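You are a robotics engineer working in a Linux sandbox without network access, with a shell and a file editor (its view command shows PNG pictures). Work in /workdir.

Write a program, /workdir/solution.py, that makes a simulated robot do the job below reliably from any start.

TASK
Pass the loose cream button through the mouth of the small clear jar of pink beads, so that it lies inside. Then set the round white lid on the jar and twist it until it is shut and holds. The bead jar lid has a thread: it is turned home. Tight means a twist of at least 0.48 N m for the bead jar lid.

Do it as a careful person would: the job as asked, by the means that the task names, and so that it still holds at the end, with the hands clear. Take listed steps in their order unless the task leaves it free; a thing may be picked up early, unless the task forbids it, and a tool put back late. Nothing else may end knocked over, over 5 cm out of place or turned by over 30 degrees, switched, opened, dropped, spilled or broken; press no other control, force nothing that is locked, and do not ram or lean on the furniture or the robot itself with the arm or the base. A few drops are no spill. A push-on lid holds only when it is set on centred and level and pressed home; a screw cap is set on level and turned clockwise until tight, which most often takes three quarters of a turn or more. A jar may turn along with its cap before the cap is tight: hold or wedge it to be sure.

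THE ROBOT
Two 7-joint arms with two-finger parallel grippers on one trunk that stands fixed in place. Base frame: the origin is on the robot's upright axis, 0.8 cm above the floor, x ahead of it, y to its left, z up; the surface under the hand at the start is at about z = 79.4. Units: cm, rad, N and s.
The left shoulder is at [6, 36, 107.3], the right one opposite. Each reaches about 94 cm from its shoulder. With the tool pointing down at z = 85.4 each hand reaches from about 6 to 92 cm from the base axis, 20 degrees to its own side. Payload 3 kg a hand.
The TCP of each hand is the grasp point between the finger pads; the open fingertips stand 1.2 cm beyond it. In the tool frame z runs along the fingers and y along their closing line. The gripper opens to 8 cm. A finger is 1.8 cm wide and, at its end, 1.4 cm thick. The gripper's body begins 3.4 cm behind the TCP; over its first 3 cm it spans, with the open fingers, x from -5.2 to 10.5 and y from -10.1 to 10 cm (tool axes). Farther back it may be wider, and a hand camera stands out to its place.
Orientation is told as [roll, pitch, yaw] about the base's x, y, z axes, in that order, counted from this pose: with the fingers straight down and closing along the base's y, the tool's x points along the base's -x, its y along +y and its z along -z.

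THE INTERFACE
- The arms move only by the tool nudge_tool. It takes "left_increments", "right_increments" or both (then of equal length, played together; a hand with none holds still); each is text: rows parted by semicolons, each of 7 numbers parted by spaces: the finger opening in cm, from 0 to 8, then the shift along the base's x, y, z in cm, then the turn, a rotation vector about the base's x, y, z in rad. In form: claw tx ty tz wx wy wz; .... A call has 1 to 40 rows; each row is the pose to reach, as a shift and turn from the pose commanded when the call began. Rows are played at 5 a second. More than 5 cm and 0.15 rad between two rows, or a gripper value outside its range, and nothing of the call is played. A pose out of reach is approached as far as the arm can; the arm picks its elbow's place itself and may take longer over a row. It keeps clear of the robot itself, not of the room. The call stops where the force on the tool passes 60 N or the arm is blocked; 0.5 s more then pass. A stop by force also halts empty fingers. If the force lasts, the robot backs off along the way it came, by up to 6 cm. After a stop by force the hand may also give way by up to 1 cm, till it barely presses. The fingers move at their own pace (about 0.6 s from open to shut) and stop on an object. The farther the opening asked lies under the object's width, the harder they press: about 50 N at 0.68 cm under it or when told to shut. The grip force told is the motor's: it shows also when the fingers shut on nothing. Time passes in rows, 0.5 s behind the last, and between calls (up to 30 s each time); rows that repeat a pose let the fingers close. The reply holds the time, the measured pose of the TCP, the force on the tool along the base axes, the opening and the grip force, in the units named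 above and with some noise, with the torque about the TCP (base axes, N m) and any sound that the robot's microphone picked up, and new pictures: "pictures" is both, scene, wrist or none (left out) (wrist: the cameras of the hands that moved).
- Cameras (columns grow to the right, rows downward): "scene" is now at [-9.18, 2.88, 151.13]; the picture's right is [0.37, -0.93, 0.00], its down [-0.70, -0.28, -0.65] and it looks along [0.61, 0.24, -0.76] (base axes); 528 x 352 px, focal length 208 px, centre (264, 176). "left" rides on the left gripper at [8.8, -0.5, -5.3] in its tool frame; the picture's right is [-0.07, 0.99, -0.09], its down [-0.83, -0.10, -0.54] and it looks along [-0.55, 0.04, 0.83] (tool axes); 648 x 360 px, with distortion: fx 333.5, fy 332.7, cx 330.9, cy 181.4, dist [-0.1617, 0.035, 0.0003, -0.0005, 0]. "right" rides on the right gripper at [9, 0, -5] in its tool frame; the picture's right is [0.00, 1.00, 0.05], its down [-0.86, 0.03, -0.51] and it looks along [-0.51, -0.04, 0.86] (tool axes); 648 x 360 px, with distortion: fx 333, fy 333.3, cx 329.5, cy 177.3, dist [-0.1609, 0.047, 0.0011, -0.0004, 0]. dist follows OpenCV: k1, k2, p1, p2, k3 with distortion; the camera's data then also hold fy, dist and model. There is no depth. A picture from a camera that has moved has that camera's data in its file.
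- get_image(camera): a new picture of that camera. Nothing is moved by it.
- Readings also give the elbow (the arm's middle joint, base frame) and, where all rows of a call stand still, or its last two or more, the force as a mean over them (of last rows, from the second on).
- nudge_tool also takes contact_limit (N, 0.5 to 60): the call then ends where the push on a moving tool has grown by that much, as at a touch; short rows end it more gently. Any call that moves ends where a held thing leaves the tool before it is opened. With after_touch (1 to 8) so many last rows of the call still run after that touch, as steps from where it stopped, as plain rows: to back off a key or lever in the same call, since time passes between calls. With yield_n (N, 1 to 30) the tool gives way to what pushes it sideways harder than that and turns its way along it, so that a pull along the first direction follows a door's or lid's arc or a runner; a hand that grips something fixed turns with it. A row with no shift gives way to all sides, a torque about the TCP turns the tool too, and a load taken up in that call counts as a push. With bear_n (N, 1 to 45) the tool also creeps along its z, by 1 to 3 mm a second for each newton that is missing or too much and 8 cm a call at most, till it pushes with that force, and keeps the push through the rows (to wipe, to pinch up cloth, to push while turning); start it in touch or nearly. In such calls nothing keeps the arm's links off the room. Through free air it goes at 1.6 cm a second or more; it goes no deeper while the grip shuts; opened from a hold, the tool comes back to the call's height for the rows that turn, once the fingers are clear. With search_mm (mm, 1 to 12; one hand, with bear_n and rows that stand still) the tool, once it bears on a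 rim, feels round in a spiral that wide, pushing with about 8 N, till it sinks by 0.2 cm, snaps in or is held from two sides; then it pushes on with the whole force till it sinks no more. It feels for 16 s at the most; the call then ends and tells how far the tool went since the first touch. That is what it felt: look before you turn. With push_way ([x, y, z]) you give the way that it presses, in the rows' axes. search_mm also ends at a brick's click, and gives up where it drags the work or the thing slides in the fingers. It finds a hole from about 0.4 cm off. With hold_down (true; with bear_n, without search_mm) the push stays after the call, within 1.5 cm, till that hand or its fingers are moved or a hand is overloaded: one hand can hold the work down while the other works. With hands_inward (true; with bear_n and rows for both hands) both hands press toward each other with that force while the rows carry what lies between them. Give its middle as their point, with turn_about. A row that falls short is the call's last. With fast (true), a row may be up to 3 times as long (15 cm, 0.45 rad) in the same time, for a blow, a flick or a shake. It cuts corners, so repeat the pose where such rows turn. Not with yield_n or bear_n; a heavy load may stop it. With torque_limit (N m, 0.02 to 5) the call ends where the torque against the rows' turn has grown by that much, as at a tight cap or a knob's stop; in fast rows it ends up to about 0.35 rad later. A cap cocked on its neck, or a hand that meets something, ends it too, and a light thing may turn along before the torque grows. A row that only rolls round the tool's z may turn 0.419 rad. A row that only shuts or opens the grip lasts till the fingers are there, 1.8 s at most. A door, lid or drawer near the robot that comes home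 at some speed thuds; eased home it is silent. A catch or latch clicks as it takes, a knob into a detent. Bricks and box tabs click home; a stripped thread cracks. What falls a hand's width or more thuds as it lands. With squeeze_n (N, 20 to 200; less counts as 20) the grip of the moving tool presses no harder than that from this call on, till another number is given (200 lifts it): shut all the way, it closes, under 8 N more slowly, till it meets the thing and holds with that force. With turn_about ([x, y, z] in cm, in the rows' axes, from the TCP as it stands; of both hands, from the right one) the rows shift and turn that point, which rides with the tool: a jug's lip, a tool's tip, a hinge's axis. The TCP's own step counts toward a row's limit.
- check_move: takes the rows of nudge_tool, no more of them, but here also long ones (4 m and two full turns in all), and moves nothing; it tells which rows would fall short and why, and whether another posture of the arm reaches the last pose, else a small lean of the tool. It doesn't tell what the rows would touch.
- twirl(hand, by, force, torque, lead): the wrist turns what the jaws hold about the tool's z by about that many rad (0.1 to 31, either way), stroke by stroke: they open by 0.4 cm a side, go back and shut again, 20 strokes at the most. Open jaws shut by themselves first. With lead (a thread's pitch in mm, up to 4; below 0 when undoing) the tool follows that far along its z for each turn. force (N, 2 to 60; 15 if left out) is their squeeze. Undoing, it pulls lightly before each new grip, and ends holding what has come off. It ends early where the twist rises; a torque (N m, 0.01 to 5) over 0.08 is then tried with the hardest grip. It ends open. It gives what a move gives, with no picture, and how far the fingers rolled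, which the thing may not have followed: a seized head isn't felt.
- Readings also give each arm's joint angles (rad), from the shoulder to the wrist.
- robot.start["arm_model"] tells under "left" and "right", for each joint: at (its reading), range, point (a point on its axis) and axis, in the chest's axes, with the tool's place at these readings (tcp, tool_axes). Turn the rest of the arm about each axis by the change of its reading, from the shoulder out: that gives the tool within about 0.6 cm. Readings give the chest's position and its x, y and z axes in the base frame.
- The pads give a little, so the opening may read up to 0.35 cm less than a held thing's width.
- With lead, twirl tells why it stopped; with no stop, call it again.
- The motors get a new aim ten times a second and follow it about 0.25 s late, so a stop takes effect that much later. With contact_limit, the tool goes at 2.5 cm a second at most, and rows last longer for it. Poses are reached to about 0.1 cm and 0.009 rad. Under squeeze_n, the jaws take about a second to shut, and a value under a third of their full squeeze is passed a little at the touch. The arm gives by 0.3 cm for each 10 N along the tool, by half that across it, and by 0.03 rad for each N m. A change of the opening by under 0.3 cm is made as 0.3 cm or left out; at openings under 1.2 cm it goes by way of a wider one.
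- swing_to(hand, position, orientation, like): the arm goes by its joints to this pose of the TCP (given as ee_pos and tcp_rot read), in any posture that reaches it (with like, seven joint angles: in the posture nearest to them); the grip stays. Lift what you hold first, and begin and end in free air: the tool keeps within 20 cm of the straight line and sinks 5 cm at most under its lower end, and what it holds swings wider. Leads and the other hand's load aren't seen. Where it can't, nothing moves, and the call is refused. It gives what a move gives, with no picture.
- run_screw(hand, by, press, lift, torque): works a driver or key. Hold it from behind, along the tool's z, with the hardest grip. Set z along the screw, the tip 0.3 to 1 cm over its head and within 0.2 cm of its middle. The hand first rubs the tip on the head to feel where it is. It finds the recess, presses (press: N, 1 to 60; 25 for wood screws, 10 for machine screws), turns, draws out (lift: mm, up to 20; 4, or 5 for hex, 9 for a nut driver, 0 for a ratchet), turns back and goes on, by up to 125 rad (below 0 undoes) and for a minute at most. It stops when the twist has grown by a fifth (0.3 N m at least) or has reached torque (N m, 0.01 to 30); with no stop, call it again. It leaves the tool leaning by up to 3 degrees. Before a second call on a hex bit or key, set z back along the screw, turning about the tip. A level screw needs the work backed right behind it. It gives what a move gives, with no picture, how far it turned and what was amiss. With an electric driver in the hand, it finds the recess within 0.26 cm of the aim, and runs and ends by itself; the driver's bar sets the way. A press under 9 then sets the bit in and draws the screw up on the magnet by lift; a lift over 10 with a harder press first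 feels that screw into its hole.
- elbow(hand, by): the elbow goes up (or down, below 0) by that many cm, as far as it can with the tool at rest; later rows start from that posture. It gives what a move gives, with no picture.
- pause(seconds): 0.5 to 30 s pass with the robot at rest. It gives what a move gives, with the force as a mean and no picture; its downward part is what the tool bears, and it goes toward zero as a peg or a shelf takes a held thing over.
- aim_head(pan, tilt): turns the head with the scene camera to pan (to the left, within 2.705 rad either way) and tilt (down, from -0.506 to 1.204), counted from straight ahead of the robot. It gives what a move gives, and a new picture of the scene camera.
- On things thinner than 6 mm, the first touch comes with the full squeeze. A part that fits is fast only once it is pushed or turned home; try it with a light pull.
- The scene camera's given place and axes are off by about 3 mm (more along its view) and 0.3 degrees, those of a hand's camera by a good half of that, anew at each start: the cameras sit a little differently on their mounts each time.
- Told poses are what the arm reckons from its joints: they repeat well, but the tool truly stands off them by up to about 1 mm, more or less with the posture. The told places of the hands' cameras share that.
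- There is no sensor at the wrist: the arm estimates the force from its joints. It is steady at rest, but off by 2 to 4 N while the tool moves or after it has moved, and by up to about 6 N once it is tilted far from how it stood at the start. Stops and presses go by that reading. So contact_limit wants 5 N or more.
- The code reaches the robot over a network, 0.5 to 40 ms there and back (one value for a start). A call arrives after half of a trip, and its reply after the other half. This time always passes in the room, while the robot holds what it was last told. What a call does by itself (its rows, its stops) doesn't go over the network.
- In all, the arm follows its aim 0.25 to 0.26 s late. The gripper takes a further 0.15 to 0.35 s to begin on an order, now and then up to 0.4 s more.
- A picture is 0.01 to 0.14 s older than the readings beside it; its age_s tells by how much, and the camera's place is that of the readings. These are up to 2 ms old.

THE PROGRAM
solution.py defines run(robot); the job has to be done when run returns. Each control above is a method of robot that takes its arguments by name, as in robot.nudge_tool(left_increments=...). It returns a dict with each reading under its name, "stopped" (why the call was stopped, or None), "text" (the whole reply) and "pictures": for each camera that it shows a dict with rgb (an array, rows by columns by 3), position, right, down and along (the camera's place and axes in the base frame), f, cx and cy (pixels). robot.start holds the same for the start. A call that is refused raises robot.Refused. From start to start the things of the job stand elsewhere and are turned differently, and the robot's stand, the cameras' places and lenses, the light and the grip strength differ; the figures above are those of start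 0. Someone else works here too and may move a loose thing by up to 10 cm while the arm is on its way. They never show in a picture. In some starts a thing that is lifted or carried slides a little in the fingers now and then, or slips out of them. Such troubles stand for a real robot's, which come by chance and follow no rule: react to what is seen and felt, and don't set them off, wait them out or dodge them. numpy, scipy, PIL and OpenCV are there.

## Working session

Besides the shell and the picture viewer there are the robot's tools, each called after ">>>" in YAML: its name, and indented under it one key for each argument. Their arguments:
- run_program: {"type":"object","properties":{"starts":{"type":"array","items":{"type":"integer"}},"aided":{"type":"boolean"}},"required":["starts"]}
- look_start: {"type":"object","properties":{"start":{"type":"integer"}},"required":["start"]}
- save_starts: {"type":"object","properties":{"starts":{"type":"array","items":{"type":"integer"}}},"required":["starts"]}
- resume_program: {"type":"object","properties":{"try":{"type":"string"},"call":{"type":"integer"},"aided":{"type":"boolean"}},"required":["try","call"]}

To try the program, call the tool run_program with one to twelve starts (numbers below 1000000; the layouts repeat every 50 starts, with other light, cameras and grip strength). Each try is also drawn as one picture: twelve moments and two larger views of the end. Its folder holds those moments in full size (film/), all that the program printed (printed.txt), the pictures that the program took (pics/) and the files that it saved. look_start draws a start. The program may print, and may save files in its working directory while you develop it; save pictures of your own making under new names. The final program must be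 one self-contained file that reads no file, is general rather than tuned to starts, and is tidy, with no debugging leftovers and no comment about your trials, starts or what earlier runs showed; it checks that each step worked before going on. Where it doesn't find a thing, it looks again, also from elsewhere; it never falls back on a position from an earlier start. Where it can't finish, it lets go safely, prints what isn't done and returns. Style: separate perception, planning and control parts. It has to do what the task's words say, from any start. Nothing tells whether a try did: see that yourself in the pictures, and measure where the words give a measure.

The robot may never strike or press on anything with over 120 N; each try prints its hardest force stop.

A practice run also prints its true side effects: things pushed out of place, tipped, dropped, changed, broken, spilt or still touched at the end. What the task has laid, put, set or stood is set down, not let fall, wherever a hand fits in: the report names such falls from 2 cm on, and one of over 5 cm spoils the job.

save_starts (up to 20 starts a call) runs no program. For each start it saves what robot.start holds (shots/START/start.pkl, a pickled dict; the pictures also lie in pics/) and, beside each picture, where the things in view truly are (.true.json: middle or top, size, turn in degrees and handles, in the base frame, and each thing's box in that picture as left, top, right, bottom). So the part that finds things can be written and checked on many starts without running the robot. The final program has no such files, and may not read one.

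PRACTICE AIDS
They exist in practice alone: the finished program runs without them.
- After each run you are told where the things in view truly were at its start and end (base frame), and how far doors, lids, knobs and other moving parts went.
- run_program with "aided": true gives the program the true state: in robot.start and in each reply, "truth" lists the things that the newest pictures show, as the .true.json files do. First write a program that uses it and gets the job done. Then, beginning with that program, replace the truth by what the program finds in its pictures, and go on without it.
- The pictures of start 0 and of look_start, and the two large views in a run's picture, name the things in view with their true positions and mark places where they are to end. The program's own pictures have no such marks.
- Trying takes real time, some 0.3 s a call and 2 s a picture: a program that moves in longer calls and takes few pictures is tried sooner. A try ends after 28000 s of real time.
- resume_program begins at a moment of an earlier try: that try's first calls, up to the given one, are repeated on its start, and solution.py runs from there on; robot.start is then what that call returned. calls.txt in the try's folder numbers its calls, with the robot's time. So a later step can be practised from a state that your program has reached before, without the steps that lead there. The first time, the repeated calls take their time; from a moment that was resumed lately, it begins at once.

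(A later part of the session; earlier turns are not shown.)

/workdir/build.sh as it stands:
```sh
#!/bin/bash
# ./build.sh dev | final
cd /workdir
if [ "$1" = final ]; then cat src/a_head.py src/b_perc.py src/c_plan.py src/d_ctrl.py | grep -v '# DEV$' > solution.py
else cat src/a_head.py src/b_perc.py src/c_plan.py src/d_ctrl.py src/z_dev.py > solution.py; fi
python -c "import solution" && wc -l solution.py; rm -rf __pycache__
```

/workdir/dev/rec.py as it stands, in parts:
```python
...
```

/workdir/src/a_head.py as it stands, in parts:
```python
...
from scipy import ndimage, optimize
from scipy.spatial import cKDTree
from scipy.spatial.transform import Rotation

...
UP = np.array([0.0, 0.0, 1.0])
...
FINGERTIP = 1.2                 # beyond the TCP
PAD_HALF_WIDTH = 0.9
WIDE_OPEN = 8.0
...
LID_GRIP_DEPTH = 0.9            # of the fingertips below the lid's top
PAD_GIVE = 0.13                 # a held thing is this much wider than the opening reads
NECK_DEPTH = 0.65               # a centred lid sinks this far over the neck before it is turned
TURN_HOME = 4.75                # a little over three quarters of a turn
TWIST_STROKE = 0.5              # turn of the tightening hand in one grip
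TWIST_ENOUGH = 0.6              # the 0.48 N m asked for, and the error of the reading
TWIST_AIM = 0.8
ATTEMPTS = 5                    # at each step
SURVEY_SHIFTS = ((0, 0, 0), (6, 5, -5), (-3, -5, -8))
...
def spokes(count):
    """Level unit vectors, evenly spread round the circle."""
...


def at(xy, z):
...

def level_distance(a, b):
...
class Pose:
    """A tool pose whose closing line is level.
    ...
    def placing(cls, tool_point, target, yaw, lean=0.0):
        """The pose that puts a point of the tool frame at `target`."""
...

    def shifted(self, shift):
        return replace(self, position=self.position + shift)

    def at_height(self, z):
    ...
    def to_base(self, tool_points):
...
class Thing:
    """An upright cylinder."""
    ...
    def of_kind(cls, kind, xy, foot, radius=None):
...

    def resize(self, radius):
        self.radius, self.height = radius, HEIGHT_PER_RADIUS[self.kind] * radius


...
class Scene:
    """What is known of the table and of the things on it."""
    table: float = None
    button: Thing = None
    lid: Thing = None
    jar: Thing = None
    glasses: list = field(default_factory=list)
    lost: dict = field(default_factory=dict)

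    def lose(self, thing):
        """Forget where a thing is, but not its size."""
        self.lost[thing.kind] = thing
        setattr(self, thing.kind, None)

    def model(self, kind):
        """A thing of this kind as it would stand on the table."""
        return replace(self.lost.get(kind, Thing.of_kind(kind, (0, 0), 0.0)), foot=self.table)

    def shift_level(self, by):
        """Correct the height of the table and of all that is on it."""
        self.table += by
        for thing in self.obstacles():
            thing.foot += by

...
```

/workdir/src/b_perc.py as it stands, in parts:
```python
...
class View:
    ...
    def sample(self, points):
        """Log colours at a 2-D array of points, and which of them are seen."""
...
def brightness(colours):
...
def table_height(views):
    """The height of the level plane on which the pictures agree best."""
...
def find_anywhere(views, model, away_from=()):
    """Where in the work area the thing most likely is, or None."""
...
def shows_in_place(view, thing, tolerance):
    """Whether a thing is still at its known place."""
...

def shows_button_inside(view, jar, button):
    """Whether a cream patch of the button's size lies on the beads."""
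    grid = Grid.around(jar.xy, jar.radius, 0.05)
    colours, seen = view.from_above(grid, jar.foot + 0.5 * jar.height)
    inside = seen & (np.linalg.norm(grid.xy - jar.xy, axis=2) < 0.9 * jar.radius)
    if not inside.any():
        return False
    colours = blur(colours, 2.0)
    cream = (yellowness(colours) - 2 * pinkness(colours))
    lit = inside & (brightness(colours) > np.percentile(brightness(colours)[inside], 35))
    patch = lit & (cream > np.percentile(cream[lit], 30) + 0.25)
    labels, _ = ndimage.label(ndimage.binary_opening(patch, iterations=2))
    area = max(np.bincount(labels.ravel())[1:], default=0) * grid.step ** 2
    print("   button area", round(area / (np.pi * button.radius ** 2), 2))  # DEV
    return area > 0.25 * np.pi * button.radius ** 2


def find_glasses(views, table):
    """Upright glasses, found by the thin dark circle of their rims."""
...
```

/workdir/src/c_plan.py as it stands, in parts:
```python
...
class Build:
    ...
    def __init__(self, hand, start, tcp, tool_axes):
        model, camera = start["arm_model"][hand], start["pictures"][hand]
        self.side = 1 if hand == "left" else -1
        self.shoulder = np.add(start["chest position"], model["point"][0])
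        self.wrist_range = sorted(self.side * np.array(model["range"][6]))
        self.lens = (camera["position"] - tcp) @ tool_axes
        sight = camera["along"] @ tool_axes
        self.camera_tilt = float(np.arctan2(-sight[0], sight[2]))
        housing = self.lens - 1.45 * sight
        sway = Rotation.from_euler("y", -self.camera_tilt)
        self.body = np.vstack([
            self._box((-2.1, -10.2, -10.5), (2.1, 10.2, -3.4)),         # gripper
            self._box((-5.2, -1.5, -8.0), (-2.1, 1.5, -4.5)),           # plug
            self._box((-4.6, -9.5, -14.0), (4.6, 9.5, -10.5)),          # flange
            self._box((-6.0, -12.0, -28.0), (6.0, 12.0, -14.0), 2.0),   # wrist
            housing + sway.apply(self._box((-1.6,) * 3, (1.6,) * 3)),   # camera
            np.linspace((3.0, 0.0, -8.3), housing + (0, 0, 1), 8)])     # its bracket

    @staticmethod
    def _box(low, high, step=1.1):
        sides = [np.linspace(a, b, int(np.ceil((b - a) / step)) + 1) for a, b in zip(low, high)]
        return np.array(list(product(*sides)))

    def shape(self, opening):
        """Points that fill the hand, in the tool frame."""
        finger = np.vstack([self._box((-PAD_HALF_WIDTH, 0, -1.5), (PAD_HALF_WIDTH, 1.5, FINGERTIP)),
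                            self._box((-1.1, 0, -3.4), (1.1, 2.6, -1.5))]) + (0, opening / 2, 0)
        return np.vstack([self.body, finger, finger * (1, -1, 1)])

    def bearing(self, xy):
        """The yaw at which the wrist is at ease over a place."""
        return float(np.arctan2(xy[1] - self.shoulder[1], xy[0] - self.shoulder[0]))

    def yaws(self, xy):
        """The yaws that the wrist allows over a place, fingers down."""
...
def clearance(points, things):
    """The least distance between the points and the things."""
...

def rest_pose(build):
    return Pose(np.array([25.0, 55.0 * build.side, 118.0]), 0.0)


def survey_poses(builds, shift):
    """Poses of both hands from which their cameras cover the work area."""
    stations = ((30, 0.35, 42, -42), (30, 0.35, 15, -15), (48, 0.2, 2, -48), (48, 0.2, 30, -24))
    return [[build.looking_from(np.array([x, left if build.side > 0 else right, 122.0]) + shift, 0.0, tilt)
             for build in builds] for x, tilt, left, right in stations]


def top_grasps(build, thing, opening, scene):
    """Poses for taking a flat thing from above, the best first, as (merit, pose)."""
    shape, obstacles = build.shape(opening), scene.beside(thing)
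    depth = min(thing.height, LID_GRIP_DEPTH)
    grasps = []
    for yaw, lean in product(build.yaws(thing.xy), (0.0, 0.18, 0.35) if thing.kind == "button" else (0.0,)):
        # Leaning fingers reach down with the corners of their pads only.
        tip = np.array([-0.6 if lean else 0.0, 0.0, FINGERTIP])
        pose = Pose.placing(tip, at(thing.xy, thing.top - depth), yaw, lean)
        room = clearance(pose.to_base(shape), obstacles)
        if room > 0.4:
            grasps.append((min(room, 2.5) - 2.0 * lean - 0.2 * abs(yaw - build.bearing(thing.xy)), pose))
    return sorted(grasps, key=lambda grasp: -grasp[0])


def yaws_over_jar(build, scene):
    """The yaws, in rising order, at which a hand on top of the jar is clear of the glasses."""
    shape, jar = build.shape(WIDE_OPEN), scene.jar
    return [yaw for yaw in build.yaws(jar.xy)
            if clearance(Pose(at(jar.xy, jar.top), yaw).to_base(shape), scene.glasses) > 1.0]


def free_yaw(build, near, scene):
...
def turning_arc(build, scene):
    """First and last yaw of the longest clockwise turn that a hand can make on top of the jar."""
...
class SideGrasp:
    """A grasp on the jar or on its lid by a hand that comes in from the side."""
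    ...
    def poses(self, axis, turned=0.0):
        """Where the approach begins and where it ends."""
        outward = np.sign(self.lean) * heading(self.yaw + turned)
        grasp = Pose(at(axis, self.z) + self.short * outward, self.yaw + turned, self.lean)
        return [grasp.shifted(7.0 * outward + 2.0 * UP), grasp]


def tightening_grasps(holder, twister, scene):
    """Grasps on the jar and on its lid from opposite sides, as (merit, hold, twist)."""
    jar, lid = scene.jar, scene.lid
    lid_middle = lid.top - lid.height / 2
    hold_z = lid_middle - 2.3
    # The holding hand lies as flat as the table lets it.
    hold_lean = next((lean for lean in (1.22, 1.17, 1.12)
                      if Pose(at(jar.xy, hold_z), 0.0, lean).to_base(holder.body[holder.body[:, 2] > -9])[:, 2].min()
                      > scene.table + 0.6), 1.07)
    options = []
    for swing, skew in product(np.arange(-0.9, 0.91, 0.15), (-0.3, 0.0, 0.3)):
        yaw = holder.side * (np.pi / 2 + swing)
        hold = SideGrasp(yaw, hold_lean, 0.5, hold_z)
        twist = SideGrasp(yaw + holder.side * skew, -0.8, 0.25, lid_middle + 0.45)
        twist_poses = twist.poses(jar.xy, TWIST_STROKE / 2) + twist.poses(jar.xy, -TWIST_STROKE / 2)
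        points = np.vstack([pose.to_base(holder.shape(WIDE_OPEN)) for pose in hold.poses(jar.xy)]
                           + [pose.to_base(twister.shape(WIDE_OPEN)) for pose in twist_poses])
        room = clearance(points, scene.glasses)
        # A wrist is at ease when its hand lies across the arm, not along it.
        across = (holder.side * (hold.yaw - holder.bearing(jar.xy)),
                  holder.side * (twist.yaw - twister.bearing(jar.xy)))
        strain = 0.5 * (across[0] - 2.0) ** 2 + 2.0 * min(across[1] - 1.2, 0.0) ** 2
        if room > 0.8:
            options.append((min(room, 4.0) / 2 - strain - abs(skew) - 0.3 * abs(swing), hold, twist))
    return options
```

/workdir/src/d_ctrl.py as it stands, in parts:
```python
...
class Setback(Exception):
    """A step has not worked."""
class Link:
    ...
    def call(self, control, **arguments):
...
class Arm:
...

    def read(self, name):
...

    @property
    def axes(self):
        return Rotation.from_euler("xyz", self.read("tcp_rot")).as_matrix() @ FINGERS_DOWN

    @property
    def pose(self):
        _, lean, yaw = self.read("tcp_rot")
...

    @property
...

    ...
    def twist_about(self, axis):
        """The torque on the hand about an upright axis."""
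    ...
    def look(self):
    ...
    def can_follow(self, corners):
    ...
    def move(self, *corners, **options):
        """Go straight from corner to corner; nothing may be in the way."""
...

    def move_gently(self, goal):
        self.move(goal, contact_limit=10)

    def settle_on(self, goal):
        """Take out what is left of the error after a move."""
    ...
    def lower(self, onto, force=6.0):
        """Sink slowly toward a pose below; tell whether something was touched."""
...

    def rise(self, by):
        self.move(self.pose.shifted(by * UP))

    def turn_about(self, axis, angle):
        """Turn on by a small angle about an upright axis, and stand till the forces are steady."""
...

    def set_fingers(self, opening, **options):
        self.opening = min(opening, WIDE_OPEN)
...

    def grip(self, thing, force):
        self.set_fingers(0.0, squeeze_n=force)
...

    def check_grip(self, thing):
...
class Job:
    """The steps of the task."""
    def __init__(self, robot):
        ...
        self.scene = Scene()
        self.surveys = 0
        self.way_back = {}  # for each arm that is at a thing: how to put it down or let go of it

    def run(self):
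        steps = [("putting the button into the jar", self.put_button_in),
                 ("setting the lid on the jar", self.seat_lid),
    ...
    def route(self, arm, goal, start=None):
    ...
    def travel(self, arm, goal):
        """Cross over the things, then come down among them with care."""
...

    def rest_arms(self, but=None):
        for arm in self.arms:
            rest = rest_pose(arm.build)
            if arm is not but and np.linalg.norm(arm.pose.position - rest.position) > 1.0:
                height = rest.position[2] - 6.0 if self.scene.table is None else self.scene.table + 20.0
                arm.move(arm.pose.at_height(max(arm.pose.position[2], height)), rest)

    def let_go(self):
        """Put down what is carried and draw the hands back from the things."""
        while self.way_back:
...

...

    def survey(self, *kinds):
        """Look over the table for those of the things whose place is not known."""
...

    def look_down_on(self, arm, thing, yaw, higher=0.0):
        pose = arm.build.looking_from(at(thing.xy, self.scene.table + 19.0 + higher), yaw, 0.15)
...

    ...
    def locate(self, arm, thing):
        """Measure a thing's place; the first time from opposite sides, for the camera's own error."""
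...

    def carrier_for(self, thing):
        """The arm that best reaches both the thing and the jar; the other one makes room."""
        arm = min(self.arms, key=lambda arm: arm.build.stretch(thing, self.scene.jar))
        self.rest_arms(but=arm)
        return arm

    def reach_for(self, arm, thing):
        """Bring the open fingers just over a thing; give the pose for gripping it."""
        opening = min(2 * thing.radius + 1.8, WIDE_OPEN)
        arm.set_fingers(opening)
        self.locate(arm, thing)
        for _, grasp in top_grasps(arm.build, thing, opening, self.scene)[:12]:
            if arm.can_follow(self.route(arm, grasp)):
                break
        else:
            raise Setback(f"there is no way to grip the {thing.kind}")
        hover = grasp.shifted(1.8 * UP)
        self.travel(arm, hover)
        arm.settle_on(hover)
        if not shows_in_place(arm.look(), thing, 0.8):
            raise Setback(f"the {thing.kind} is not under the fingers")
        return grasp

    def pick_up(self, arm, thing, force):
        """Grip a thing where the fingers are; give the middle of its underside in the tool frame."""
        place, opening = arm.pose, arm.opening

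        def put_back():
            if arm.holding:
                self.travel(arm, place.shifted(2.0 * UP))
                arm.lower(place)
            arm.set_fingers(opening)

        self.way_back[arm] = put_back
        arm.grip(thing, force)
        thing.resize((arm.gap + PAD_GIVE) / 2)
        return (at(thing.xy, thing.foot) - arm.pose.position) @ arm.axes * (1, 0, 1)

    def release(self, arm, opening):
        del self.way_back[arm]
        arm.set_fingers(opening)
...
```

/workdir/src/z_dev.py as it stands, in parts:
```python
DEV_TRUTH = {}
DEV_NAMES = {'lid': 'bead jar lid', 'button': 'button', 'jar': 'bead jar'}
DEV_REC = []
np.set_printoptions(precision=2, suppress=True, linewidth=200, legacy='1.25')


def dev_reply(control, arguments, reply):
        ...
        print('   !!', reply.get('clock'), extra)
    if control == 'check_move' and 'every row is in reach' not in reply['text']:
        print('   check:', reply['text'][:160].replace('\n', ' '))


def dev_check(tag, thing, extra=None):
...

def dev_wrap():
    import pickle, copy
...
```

```bash
cd /workdir && cat > dev/ed.py <<'E'
def edit(p,*pairs):
    p='/workdir/src/'+p+'.py'; s=open(p).read()
    for pr in pairs:
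        if len(pr)==2:
            assert s.count(pr[0])==1,(s.count(pr[0]),pr[0]); s=s.replace(*pr)
        else:
            a=s.index(pr[0]); b=s.index(pr[1],a+1) if pr[1] else len(s); s=s[:a]+pr[2]+s[b:]
    open(p,'w').write(s)
E
python - <<'E'
exec(open('/workdir/dev/ed.py').read())
edit('a_head',
("from scipy.spatial import cKDTree\n",""),
("TURN_HOME = 4.75                #","TURN_HOME = 5.0                 #"),
("TWIST_STROKE = 0.5              #","TWIST_STROKE = 0.36             #"),
("NECK_DEPTH = 0.65               #","NECK_DEPTH = 0.6                #"),
("ATTEMPTS = 5 ","ATTEMPTS = 8 "),
('''    def shifted(self, shift):''','''    @property
    def fingertip_height(self):
        return self.position[2] - FINGERTIP * np.cos(self.lean) - PAD_HALF_WIDTH * abs(np.sin(self.lean))

    def shifted(self, shift):'''),
('''    def resize(self, radius):''','''    @property
    def opening(self):
        """How far the fingers open to go round the thing."""
        return min(2 * self.radius + 1.8, WIDE_OPEN)

    def resize(self, radius):'''),
('''    lost: dict = field(default_factory=dict)
''','''    lost: dict = field(default_factory=dict)
    lid_seated: bool = False
'''),
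('''    def model(self, kind):''','''    def shift_level(''','''    def model(self, kind):
        """What to look for when a thing's place is not known."""
        thing = self.lost.get(kind) or Thing.of_kind(kind, (0, 0), self.table)
        return thing if kind == "lid" and self.lid_seated else replace(thing, foot=self.table)

'''))
edit('b_perc',
('''def shows_button_inside(''','''def has_shifted(before, after, lid, shift):
    """Whether the lid has gone by `shift`, either way, between two pictures from one place."""
    rings = spokes(90)[:, None] * lid.radius * np.linspace(0.7, 1.0, 10)[:, None]
    points = np.vstack([rings + at(lid.xy, z) for z in (lid.foot, lid.top)])
    old, seen_before = before.sample(points)

    def mismatch(offset):
        new, seen = after.sample(points + offset)
        change = brightness(new - old)[seen & seen_before]
        return np.abs(change - np.median(change)).mean() if change.size else np.inf

    print("   shift", np.round([mismatch(k * shift) for k in (-1, 0, 1)], 3).tolist())  # DEV
    return min(mismatch(shift), mismatch(-shift)) < mismatch(0.0)


def shows_button_inside('''))
edit('c_plan',
("def rest_pose(build):","def survey_poses",'''def rest_pose(build):
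    return Pose(np.array([36.0, 48.0 * build.side, 118.0]), 0.0)


'''),
("def top_grasps(","def yaws_over_jar",'''def top_grasps(build, thing, scene):
    """Poses for taking a flat thing from above, the best first, as (merit, pose)."""
    shape, obstacles = build.shape(thing.opening), scene.beside(thing)
    tips = thing.top - min(thing.height, LID_GRIP_DEPTH)
    leans = (0.0, 0.18, 0.35, 0.5, 0.65) if thing.kind == "button" else (0.0,)
    grasps = []
    for yaw, lean in product(build.yaws(thing.xy), leans):
        # Leaning fingers reach down with the corners of their pads only.
        contact = np.array([-0.5 - 0.4 * lean if lean else 0.0, 0.0, FINGERTIP])
        pose = Pose.placing(contact, at(thing.xy, tips), yaw, lean)
        pose = pose.shifted((tips - pose.fingertip_height) * UP)
        room = clearance(pose.to_base(shape), obstacles)
        if room > 0.4:
            grasps.append((min(room, 2.0) - 3.0 * lean - 0.2 * abs(yaw - build.bearing(thing.xy)), pose))
    return sorted(grasps, key=lambda grasp: -grasp[0])


def merit_as_carrier(build, thing, scene):
    """How well an arm can take a thing and bring it to the jar."""
    grasps, stretch = top_grasps(build, thing, scene), build.stretch(thing, scene.jar)
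    return (grasps[0][0] if grasps else -3.0) - 0.02 * stretch - 0.5 * max(stretch - 72.0, 0.0)


'''),
("return [grasp.shifted(7.0 * outward + 2.0 * UP), grasp]","return [grasp.shifted(4.5 * outward + 2.0 * UP), grasp]"),
("def tightening_grasps(",None,'''def tightening_grasps(holder, twister, scene):
    """Grasps on the jar and on its lid from opposite sides, as (merit, hold, twist)."""
    axis, lid = scene.jar.xy, scene.lid
    twist_z = lid.top - lid.height / 2 + 0.85   # the pads' lowest corners are on the lid
    # The holding hand lies as flat as it can between the table and the other hand's fingers.
    for hold_lean in (1.22, 1.17, 1.12):
        hold_z = scene.table + 0.65 + holder.plug_drop(hold_lean)
        most_skew = np.clip((twist_z - hold_z - 2.5) / 1.6, 0.0, 0.5) - TWIST_STROKE / 2
        if most_skew > 0.05:
            break
    options = []
    for swing, skew in product(np.arange(-0.9, 0.91, 0.15), (-most_skew, 0.0, most_skew)):
        yaw = holder.side * (np.pi / 2 + swing)
        hold = SideGrasp(yaw, hold_lean, 0.45, hold_z)
        twist = SideGrasp(yaw + holder.side * skew, -0.87, 0.33, twist_z)
        twist_poses = twist.poses(axis, TWIST_STROKE / 2) + twist.poses(axis, -TWIST_STROKE / 2)
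        points = np.vstack([pose.to_base(holder.shape(WIDE_OPEN)) for pose in hold.poses(axis)]
                           + [pose.to_base(twister.shape(WIDE_OPEN)) for pose in twist_poses])
        room = clearance(points, scene.glasses)
        # A wrist is at ease when its hand lies across the arm, not along it.
        across = (holder.side * (hold.yaw - holder.bearing(axis)),
                  holder.side * (twist.yaw - twister.bearing(axis)))
        strain = 0.5 * (across[0] - 2.0) ** 2 + 2.0 * min(across[1] - 1.2, 0.0) ** 2
        if room > 0.8:
            options.append((min(room, 4.0) / 2 - strain - abs(skew) - 0.3 * abs(swing), hold, twist))
    return options
'''),
('''    def bearing(self, xy):''','''    @staticmethod
    def plug_drop(lean):
        """How far the gripper's plug hangs below the TCP when the hand lies nearly flat."""
        return 5.2 * np.sin(lean) - 4.5 * np.cos(lean)

    def bearing(self, xy):'''),
('''        self.wrist_range =''','''        self.easy_posture = [*model["at"][:6], 0.0]
        self.wrist_range ='''))
edit('d_ctrl',
('''    def grip(self, thing, force):''','''    def ease_open(self):
        """Take off the squeeze first, then open by small steps."""
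        gap = self.gap
        for more in (0.05, 0.4, 0.8, 1.5):
            self.set_fingers(gap + more)

    def grip(self, thing, force):'''),
('''    def move_gently(self, goal):''','''    def swing_to(self, goal):
        """Go by the joints, into an easy posture."""
        stopped = self.link.call("swing_to", hand=self.hand, position=goal.position.tolist(),
                                 orientation=[0.0, goal.lean, goal.yaw], like=self.build.easy_posture)["stopped"]
        self.yaw = goal.yaw
        if stopped:
            raise Setback(stopped)

    def move_gently(self, goal):'''),
('''    def rest_arms(self, but=None):''','''    def let_go(self):''','''    def rest_arms(self, but=None):
        for arm in self.arms:
            rest = rest_pose(arm.build)
            if arm is not but and np.linalg.norm(arm.pose.position - rest.position) > 1.0:
                height = rest.position[2] - 6.0 if self.scene.table is None else self.scene.table + 24.0
                arm.rise(max(height - arm.pose.position[2], 0.0))
                arm.swing_to(rest)

'''),
('''    def survey(self, *kinds):''','''    def look_down_on(''','''    def survey(self, *needed):
        """Look over the whole table, unless the places of these things are known."""
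        scene = self.scene
        if all(getattr(scene, kind) for kind in needed):
            return
        self.rest_arms()
        shift = SURVEY_SHIFTS[self.surveys % len(SURVEY_SHIFTS)]
        self.surveys += 1
        views = []
        for poses in survey_poses([arm.build for arm in self.arms], shift):
            # The hand that goes outward moves first.
            for arm, pose in sorted(zip(self.arms, poses), key=lambda pair: -abs(pair[1].position[1])):
                arm.opening = WIDE_OPEN
                arm.move(pose)
                views.append(arm.look())
        if scene.table is None:
            scene.table = table_height(views)
        scene.glasses = find_glasses(views, scene.table)
        for kind in needed:
            if getattr(scene, kind) is None:
                model = scene.model(kind)
                xy = find_anywhere(views, model, away_from=scene.obstacles() if kind == "button" else ())
                if xy is None:
                    raise Setback(f"the {kind} is nowhere to be seen")
                setattr(scene, kind, replace(model, xy=xy))
        print("   survey", round(scene.table, 2), [(t.kind, t.xy) for t in scene.obstacles()])  # DEV

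'''),
('''    def carrier_for(self, thing):''',None,'''    def carrier_for(self, thing):
        """The arm that is to bring a thing to the jar; the other one makes room."""
        arm = max(self.arms, key=lambda arm: merit_as_carrier(arm.build, thing, self.scene))
        self.rest_arms(but=arm)
        return arm

    def reach_for(self, arm, thing):
        """Bring the open fingers just over a thing; give the pose for gripping it."""
        arm.set_fingers(thing.opening)
        self.locate(arm, thing)
        for _, grasp in top_grasps(arm.build, thing, self.scene)[:20]:
            if arm.can_follow(self.route(arm, grasp)):
                break
        else:
            raise Setback(f"the {arm.hand} hand has no way to grip the {thing.kind}")
        print("   grasp", arm.hand, round(_, 2), round(grasp.yaw, 2), grasp.lean)  # DEV
        hover = grasp.shifted(1.8 * UP)
        self.travel(arm, hover)
        arm.settle_on(hover)
        if not shows_in_place(arm.look(), thing, 0.8):
            raise Setback(f"the {thing.kind} is no longer under the fingers")
        return grasp

    def pick_up(self, arm, thing, force):
        """Grip a thing where the fingers are; give the middle of its underside in the tool frame."""
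        place = arm.pose

        def put_back():
            arm.set_fingers(0.0)
            if arm.holding:
                self.travel(arm, place.shifted(2.0 * UP))
                arm.lower(place)
            else:
                thing.xy, thing.foot = arm.pose.position[:2], self.scene.table
            arm.ease_open()

        self.way_back[arm] = put_back
        arm.grip(thing, force)
        thing.resize((arm.gap + PAD_GIVE) / 2)
        return (at(thing.xy, thing.foot) - arm.pose.position) @ arm.axes * (1, 0, 1)

    def release_jar(self, arm):
        """Let go of the jar or of its lid; if it clings to a pad, set it back and try again."""
        for _ in range(4):
            before, gap = arm.look(), arm.gap
            arm.ease_open()
            if not has_shifted(before, arm.look(), self.scene.lid, arm.axes[:, 1] * (arm.gap - gap) / 2):
                return
            print("   !! clings")  # DEV
            arm.set_fingers(0.0, squeeze_n=20)
        arm.ease_open()

    # ---- The button ---------------------------------------------------------

    def put_button_in(self):
        scene = self.scene
        if self.button_taken and self.sees_button_inside():
            return
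        self.survey("jar", "lid", "button")
        button, jar = scene.button, scene.jar
        arm = self.carrier_for(button)
        self.locate(arm, jar)
        grasp = self.reach_for(arm, button)
        if not arm.lower(grasp.shifted(-1.2 * UP)):
            raise Setback("the fingers do not meet the table")
        if not self.button_taken:
            scene.shift_level(arm.pose.fingertip_height - scene.table)
        arm.rise(0.08)
        held = self.pick_up(arm, button, 20)
        self.button_taken = True

        self.locate(arm, jar)
        arm.check_grip(button)
        yaw = free_yaw(arm.build, arm.pose.yaw, scene)
        on_rim = Pose.placing((held[0], 0.0, FINGERTIP), at(jar.xy, jar.top), yaw)
        self.travel(arm, on_rim.shifted(1.5 * UP))
        arm.settle_on(on_rim.shifted(1.5 * UP))
        if not (shows_in_place(arm.look(), jar, 1.5) and arm.lower(on_rim.shifted(-1.3 * UP), force=5.0)):
            raise Setback("the jar's mouth is not under the fingers")
        jar.height = arm.pose.fingertip_height - jar.foot
        arm.rise(0.3)
        del self.way_back[arm]
        arm.set_fingers(arm.gap + 0.6)
        button.xy = jar.xy
        dev_check("rim", jar, scene.table)  # DEV
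        if not self.sees_button_inside():
            raise Setback("the button does not show in the jar")

    def sees_button_inside(self):
        self.survey("jar")
        scene, arm = self.scene, self.arm_at(self.scene.jar)
        self.locate(arm, scene.jar)
        inside = shows_button_inside(arm.look(), scene.jar, scene.button or scene.model("button"))
        if inside:
            scene.button = None
        return inside

    def arm_at(self, thing):
        """The arm that is at work near a thing, else the one that reaches it best."""
        arm = min(self.arms, key=lambda arm: (level_distance(arm.pose.position, thing.xy) > 12.0,
                                              arm.build.stretch(thing)))
        self.rest_arms(but=arm)
        return arm

    # ---- The lid ------------------------------------------------------------

    def seat_lid(self):
        scene = self.scene
        self.survey("jar", "lid")
        lid, jar = scene.lid, scene.jar
        arm = self.carrier_for(lid)
        grasp = self.reach_for(arm, lid)
        if arm.lower(grasp) and arm.pose.position[2] > grasp.position[2] + 0.35:
            raise Setback("the fingers have come down on the lid")
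        held = self.pick_up(arm, lid, 40)
        jar.radius = lid.radius

        self.locate(arm, jar)
        jar.xy = jar.xy + dev_offset()  # DEV
        self.lower_onto_neck(arm, held)
        lid.xy, lid.foot = arm.pose.to_base(held)[:2], arm.pose.to_base(held)[2]
        del self.way_back[arm]
        self.release_jar(arm)
        self.feel_lid_top(arm)
        if lid.foot > jar.top - NECK_DEPTH / 2:
            raise Setback("the lid lies on the rim, not round the neck")
        jar.xy, scene.lid_seated = lid.xy, True

    def lower_onto_neck(self, arm, held):
        """Set the lid down on the jar; if it stops on the rim, feel round till it sinks over the neck."""
        jar = self.scene.jar
        on_rim = Pose.placing(held, at(jar.xy, jar.top), free_yaw(arm.build, arm.pose.yaw, self.scene))
        self.travel(arm, on_rim.shifted(1.2 * UP))
        arm.check_grip(self.scene.lid)
        if not shows_in_place(arm.look(), jar, 1.5):
            raise Setback("the jar is no longer under the lid")
        arm.settle_on(on_rim.shifted(1.2 * UP))
        if not arm.lower(on_rim.shifted(-2 * NECK_DEPTH * UP)):
            raise Setback("the lid does not meet the jar")
        print("   touch", np.round(arm.pose.position - on_rim.position, 2))  # DEV
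        if arm.pose.position[2] > on_rim.position[2] - NECK_DEPTH / 2:
            arm.feel_round()
            print("   felt round", np.round(arm.pose.position - on_rim.position, 2), self.link.readings["stopped"])  # DEV

    def feel_lid_top(self, arm):
        """Measure the lid's height by a light press of the fingertips on its middle."""
        lid = self.scene.lid
        above = Pose(at(lid.xy, lid.top + FINGERTIP + 1.2), arm.pose.yaw)
        arm.move(arm.pose.at_height(above.position[2]), above)
        arm.set_fingers(1.5)
        if not arm.lower(above.shifted(-3.0 * UP)):
            self.scene.lose(lid)
            raise Setback("the lid is not on the jar")
        lid.foot = arm.pose.fingertip_height - lid.height
        print("   lid below rim", round(self.scene.jar.top - lid.foot, 2))  # DEV
        arm.rise(1.0)

    def locate_closed_jar(self):
        """Find the jar anew, by its lid; give the arm that has looked."""
        self.survey("lid")
        arm = self.arm_at(self.scene.lid)
        self.locate(arm, self.scene.lid)
        self.scene.jar.xy = self.scene.lid.xy
        return arm

    def turn_lid_home(self):
        """Turn the lid down its thread from above, bearing on it so that the jar stands still."""
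        arm, lid = self.locate_closed_jar(), self.scene.lid
        first, last = turning_arc(arm.build, self.scene)
        while self.turned < TURN_HOME - 0.01:
            stroke = min(first - last, TURN_HOME / 2, TURN_HOME - self.turned)
            arm.set_fingers(lid.opening)
            self.travel(arm, Pose(at(lid.xy, lid.top - LID_GRIP_DEPTH + FINGERTIP), first))
            self.way_back[arm] = lambda: self.release_jar(arm)
            arm.grip(lid, 40)
            before = arm.pose
            self.turned += stroke
            arm.move(replace(before, yaw=before.yaw - stroke), bear_n=15)
            lid.foot += arm.pose.position[2] - before.position[2]
            print("   stroke", np.round(arm.pose.position - before.position, 2), arm.read("contact_force"))  # DEV
            self.let_go()
        self.feel_lid_top(arm)
        if lid.foot > self.seat_height - 0.12:
            self.turned = 0.0
            raise Setback("the thread has not drawn the lid down")

    def tighten_lid(self):
        """Hold the jar with one hand and twist the lid tight with the other."""
        self.locate_closed_jar()
        self.rest_arms()
        jar, lid = self.scene.jar, self.scene.lid
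        holder, hold, twister, twist = self.plan_tightening()
        self.come_beside(holder, hold.poses(jar.xy)[0])
        if not shows_in_place(holder.look(), lid, 1.0):
            raise Setback("the jar is no longer before the fingers")
        self.close_in(holder, *hold.poses(jar.xy), release=lambda: self.release_jar(holder))
        holder.grip(jar, 200)
        beside, wound_up = twist.poses(jar.xy, TWIST_STROKE / 2)
        self.come_beside(twister, beside)
        self.close_in(twister, beside, wound_up, release=twister.ease_open)
        for _ in range(16):
            most = self.twist_stroke(holder, twister)
            if most > TWIST_ENOUGH:
                break
            twister.ease_open()
            twister.move_gently(wound_up)
        else:
            raise Setback("the lid does not get tight")
        self.let_go()
        if not shows_in_place(holder.look(), lid, 1.5):
            raise Setback("the jar does not stand where it was let go")
        print(f"The lid is tightened with {most:.2f} N m.")

    def plan_tightening(self):
        options = [(merit, holder, hold, twister, twist)
                   for holder, twister in (self.arms, self.arms[::-1])
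                   for merit, hold, twist in tightening_grasps(holder.build, twister.build, self.scene)]
        axis = self.scene.jar.xy
        for _, holder, hold, twister, twist in sorted(options, key=lambda option: -option[0]):
            ways = ((holder, hold.poses(axis)),
                    (twister, twist.poses(axis, TWIST_STROKE / 2) + twist.poses(axis, -TWIST_STROKE / 2)[1:]))
            if all(arm.can_follow(self.route(arm, poses[0]) + poses[1:]) for arm, poses in ways):
                print("   plan", round(_, 2), holder.hand, np.round([*vars(hold).values(), *vars(twist).values()], 2))  # DEV
                return holder, hold, twister, twist
        raise Setback("the hands cannot both get at the jar")

    def come_beside(self, arm, beside):
        arm.set_fingers(WIDE_OPEN)
        self.travel(arm, beside)

    def close_in(self, arm, beside, grasp, release):
        def back_off():
            if arm.holding:
                release()
            arm.set_fingers(WIDE_OPEN)
            arm.move(beside)

        self.way_back[arm] = back_off
        arm.move_gently(grasp)
        arm.settle_on(grasp)

    def twist_stroke(self, holder, twister):
        """Turn the lid on in small steps; give the greatest twist that both hands have felt."""
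        axis = self.scene.jar.xy
        idle = [arm.twist_about(axis) for arm in (holder, twister)]
        twister.grip(self.scene.lid, 200)
        turned, twist, most = 0.0, 0.0, 0.0
        while turned < TWIST_STROKE and twist < TWIST_AIM:
            step = 0.03 if twist < 0.3 else 0.012
            twister.turn_about(axis, -step)
            turned += step
            felt = [idle[0] - holder.twist_about(axis), twister.twist_about(axis) - idle[1]]
            print("%.2f/%.2f" % tuple(felt), end=" ")  # DEV
            twist = min(felt)
            most = max(most, twist)
        print(holder.gap, twister.gap, holder.read("grasp_force"), holder.read("contact_force"))  # DEV
        return most


def run(robot):
    Job(robot).run()
'''),
("        jar.xy, scene.lid_seated = lid.xy, True\n","        jar.xy, scene.lid_seated, self.seat_height = lid.xy, True, lid.foot\n"),
('''        self.surveys = 0
''','''        self.surveys = 0
        self.button_taken = False
        self.seat_height = None     # of the lid, before it is turned
        self.turned = 0.0
'''),
('''    def rise(self, by):''','''    def feel_round(self):
        """Press lightly and go round in a spiral till the hand sinks."""
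        self.stand(bear_n=8, search_mm=5)

    def rise(self, by):'''),
('''    def set_fingers(self, opening, **options):''','''    def ease_open(''','''    def stand(self, **options):
        row = f"{self.opening:.2f} 0 0 0 0 0 0"
        self.link.call("nudge_tool", **{f"{self.hand}_increments": "; ".join([row] * 3)}, **options)

    def set_fingers(self, opening, **options):
        self.opening = min(opening, WIDE_OPEN)
        self.stand(**options)

'''))
edit('z_dev',
('''    if control == 'check_move' and''','''    hand = arguments.get('hand') or arguments.get('camera') or ('left' if 'left_increments' in arguments else 'right')
    rows = arguments.get(hand + '_increments', '').split(';')
    DEV_N[0] += 1
    if control not in ('pause', 'get_image'):
        with open('log.txt', 'a') as f:
            print(DEV_N[0], reply.get('clock'), control[:5], hand[0], len(rows), np.array(rows[-1].split(), float), {k: v for k, v in arguments.items() if k in ('contact_limit', 'bear_n', 'squeeze_n', 'search_mm')} or '', '->',
                  *[np.array(reply.get(f'{hand}_{k}')) for k in ('ee_pos', 'tcp_rot', 'contact_force', 'finger_gap', 'joint angles')], (reply['stopped'] or '')[:130],
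                  [DEV_TRUTH[n]['centre'] for n in DEV_NAMES.values() if n in DEV_TRUTH],
                  [x[:300] for x in reply['text'].split('\\n') if not x.startswith(('left_', 'right_', 'clock', 'chest', 'head', 'left joints', 'right joints', 'stopped', 'truth', 'every row'))] or '', file=f)
    if control == 'check_move' and'''),
("DEV_REC = []\n","DEV_REC = []\nDEV_N = [0]\n"),
("def dev_wrap():",'''def dev_offset():
    return np.zeros(2)


def dev_wrap():'''))
E
./build.sh dev
```

```text
1299 solution.py
```

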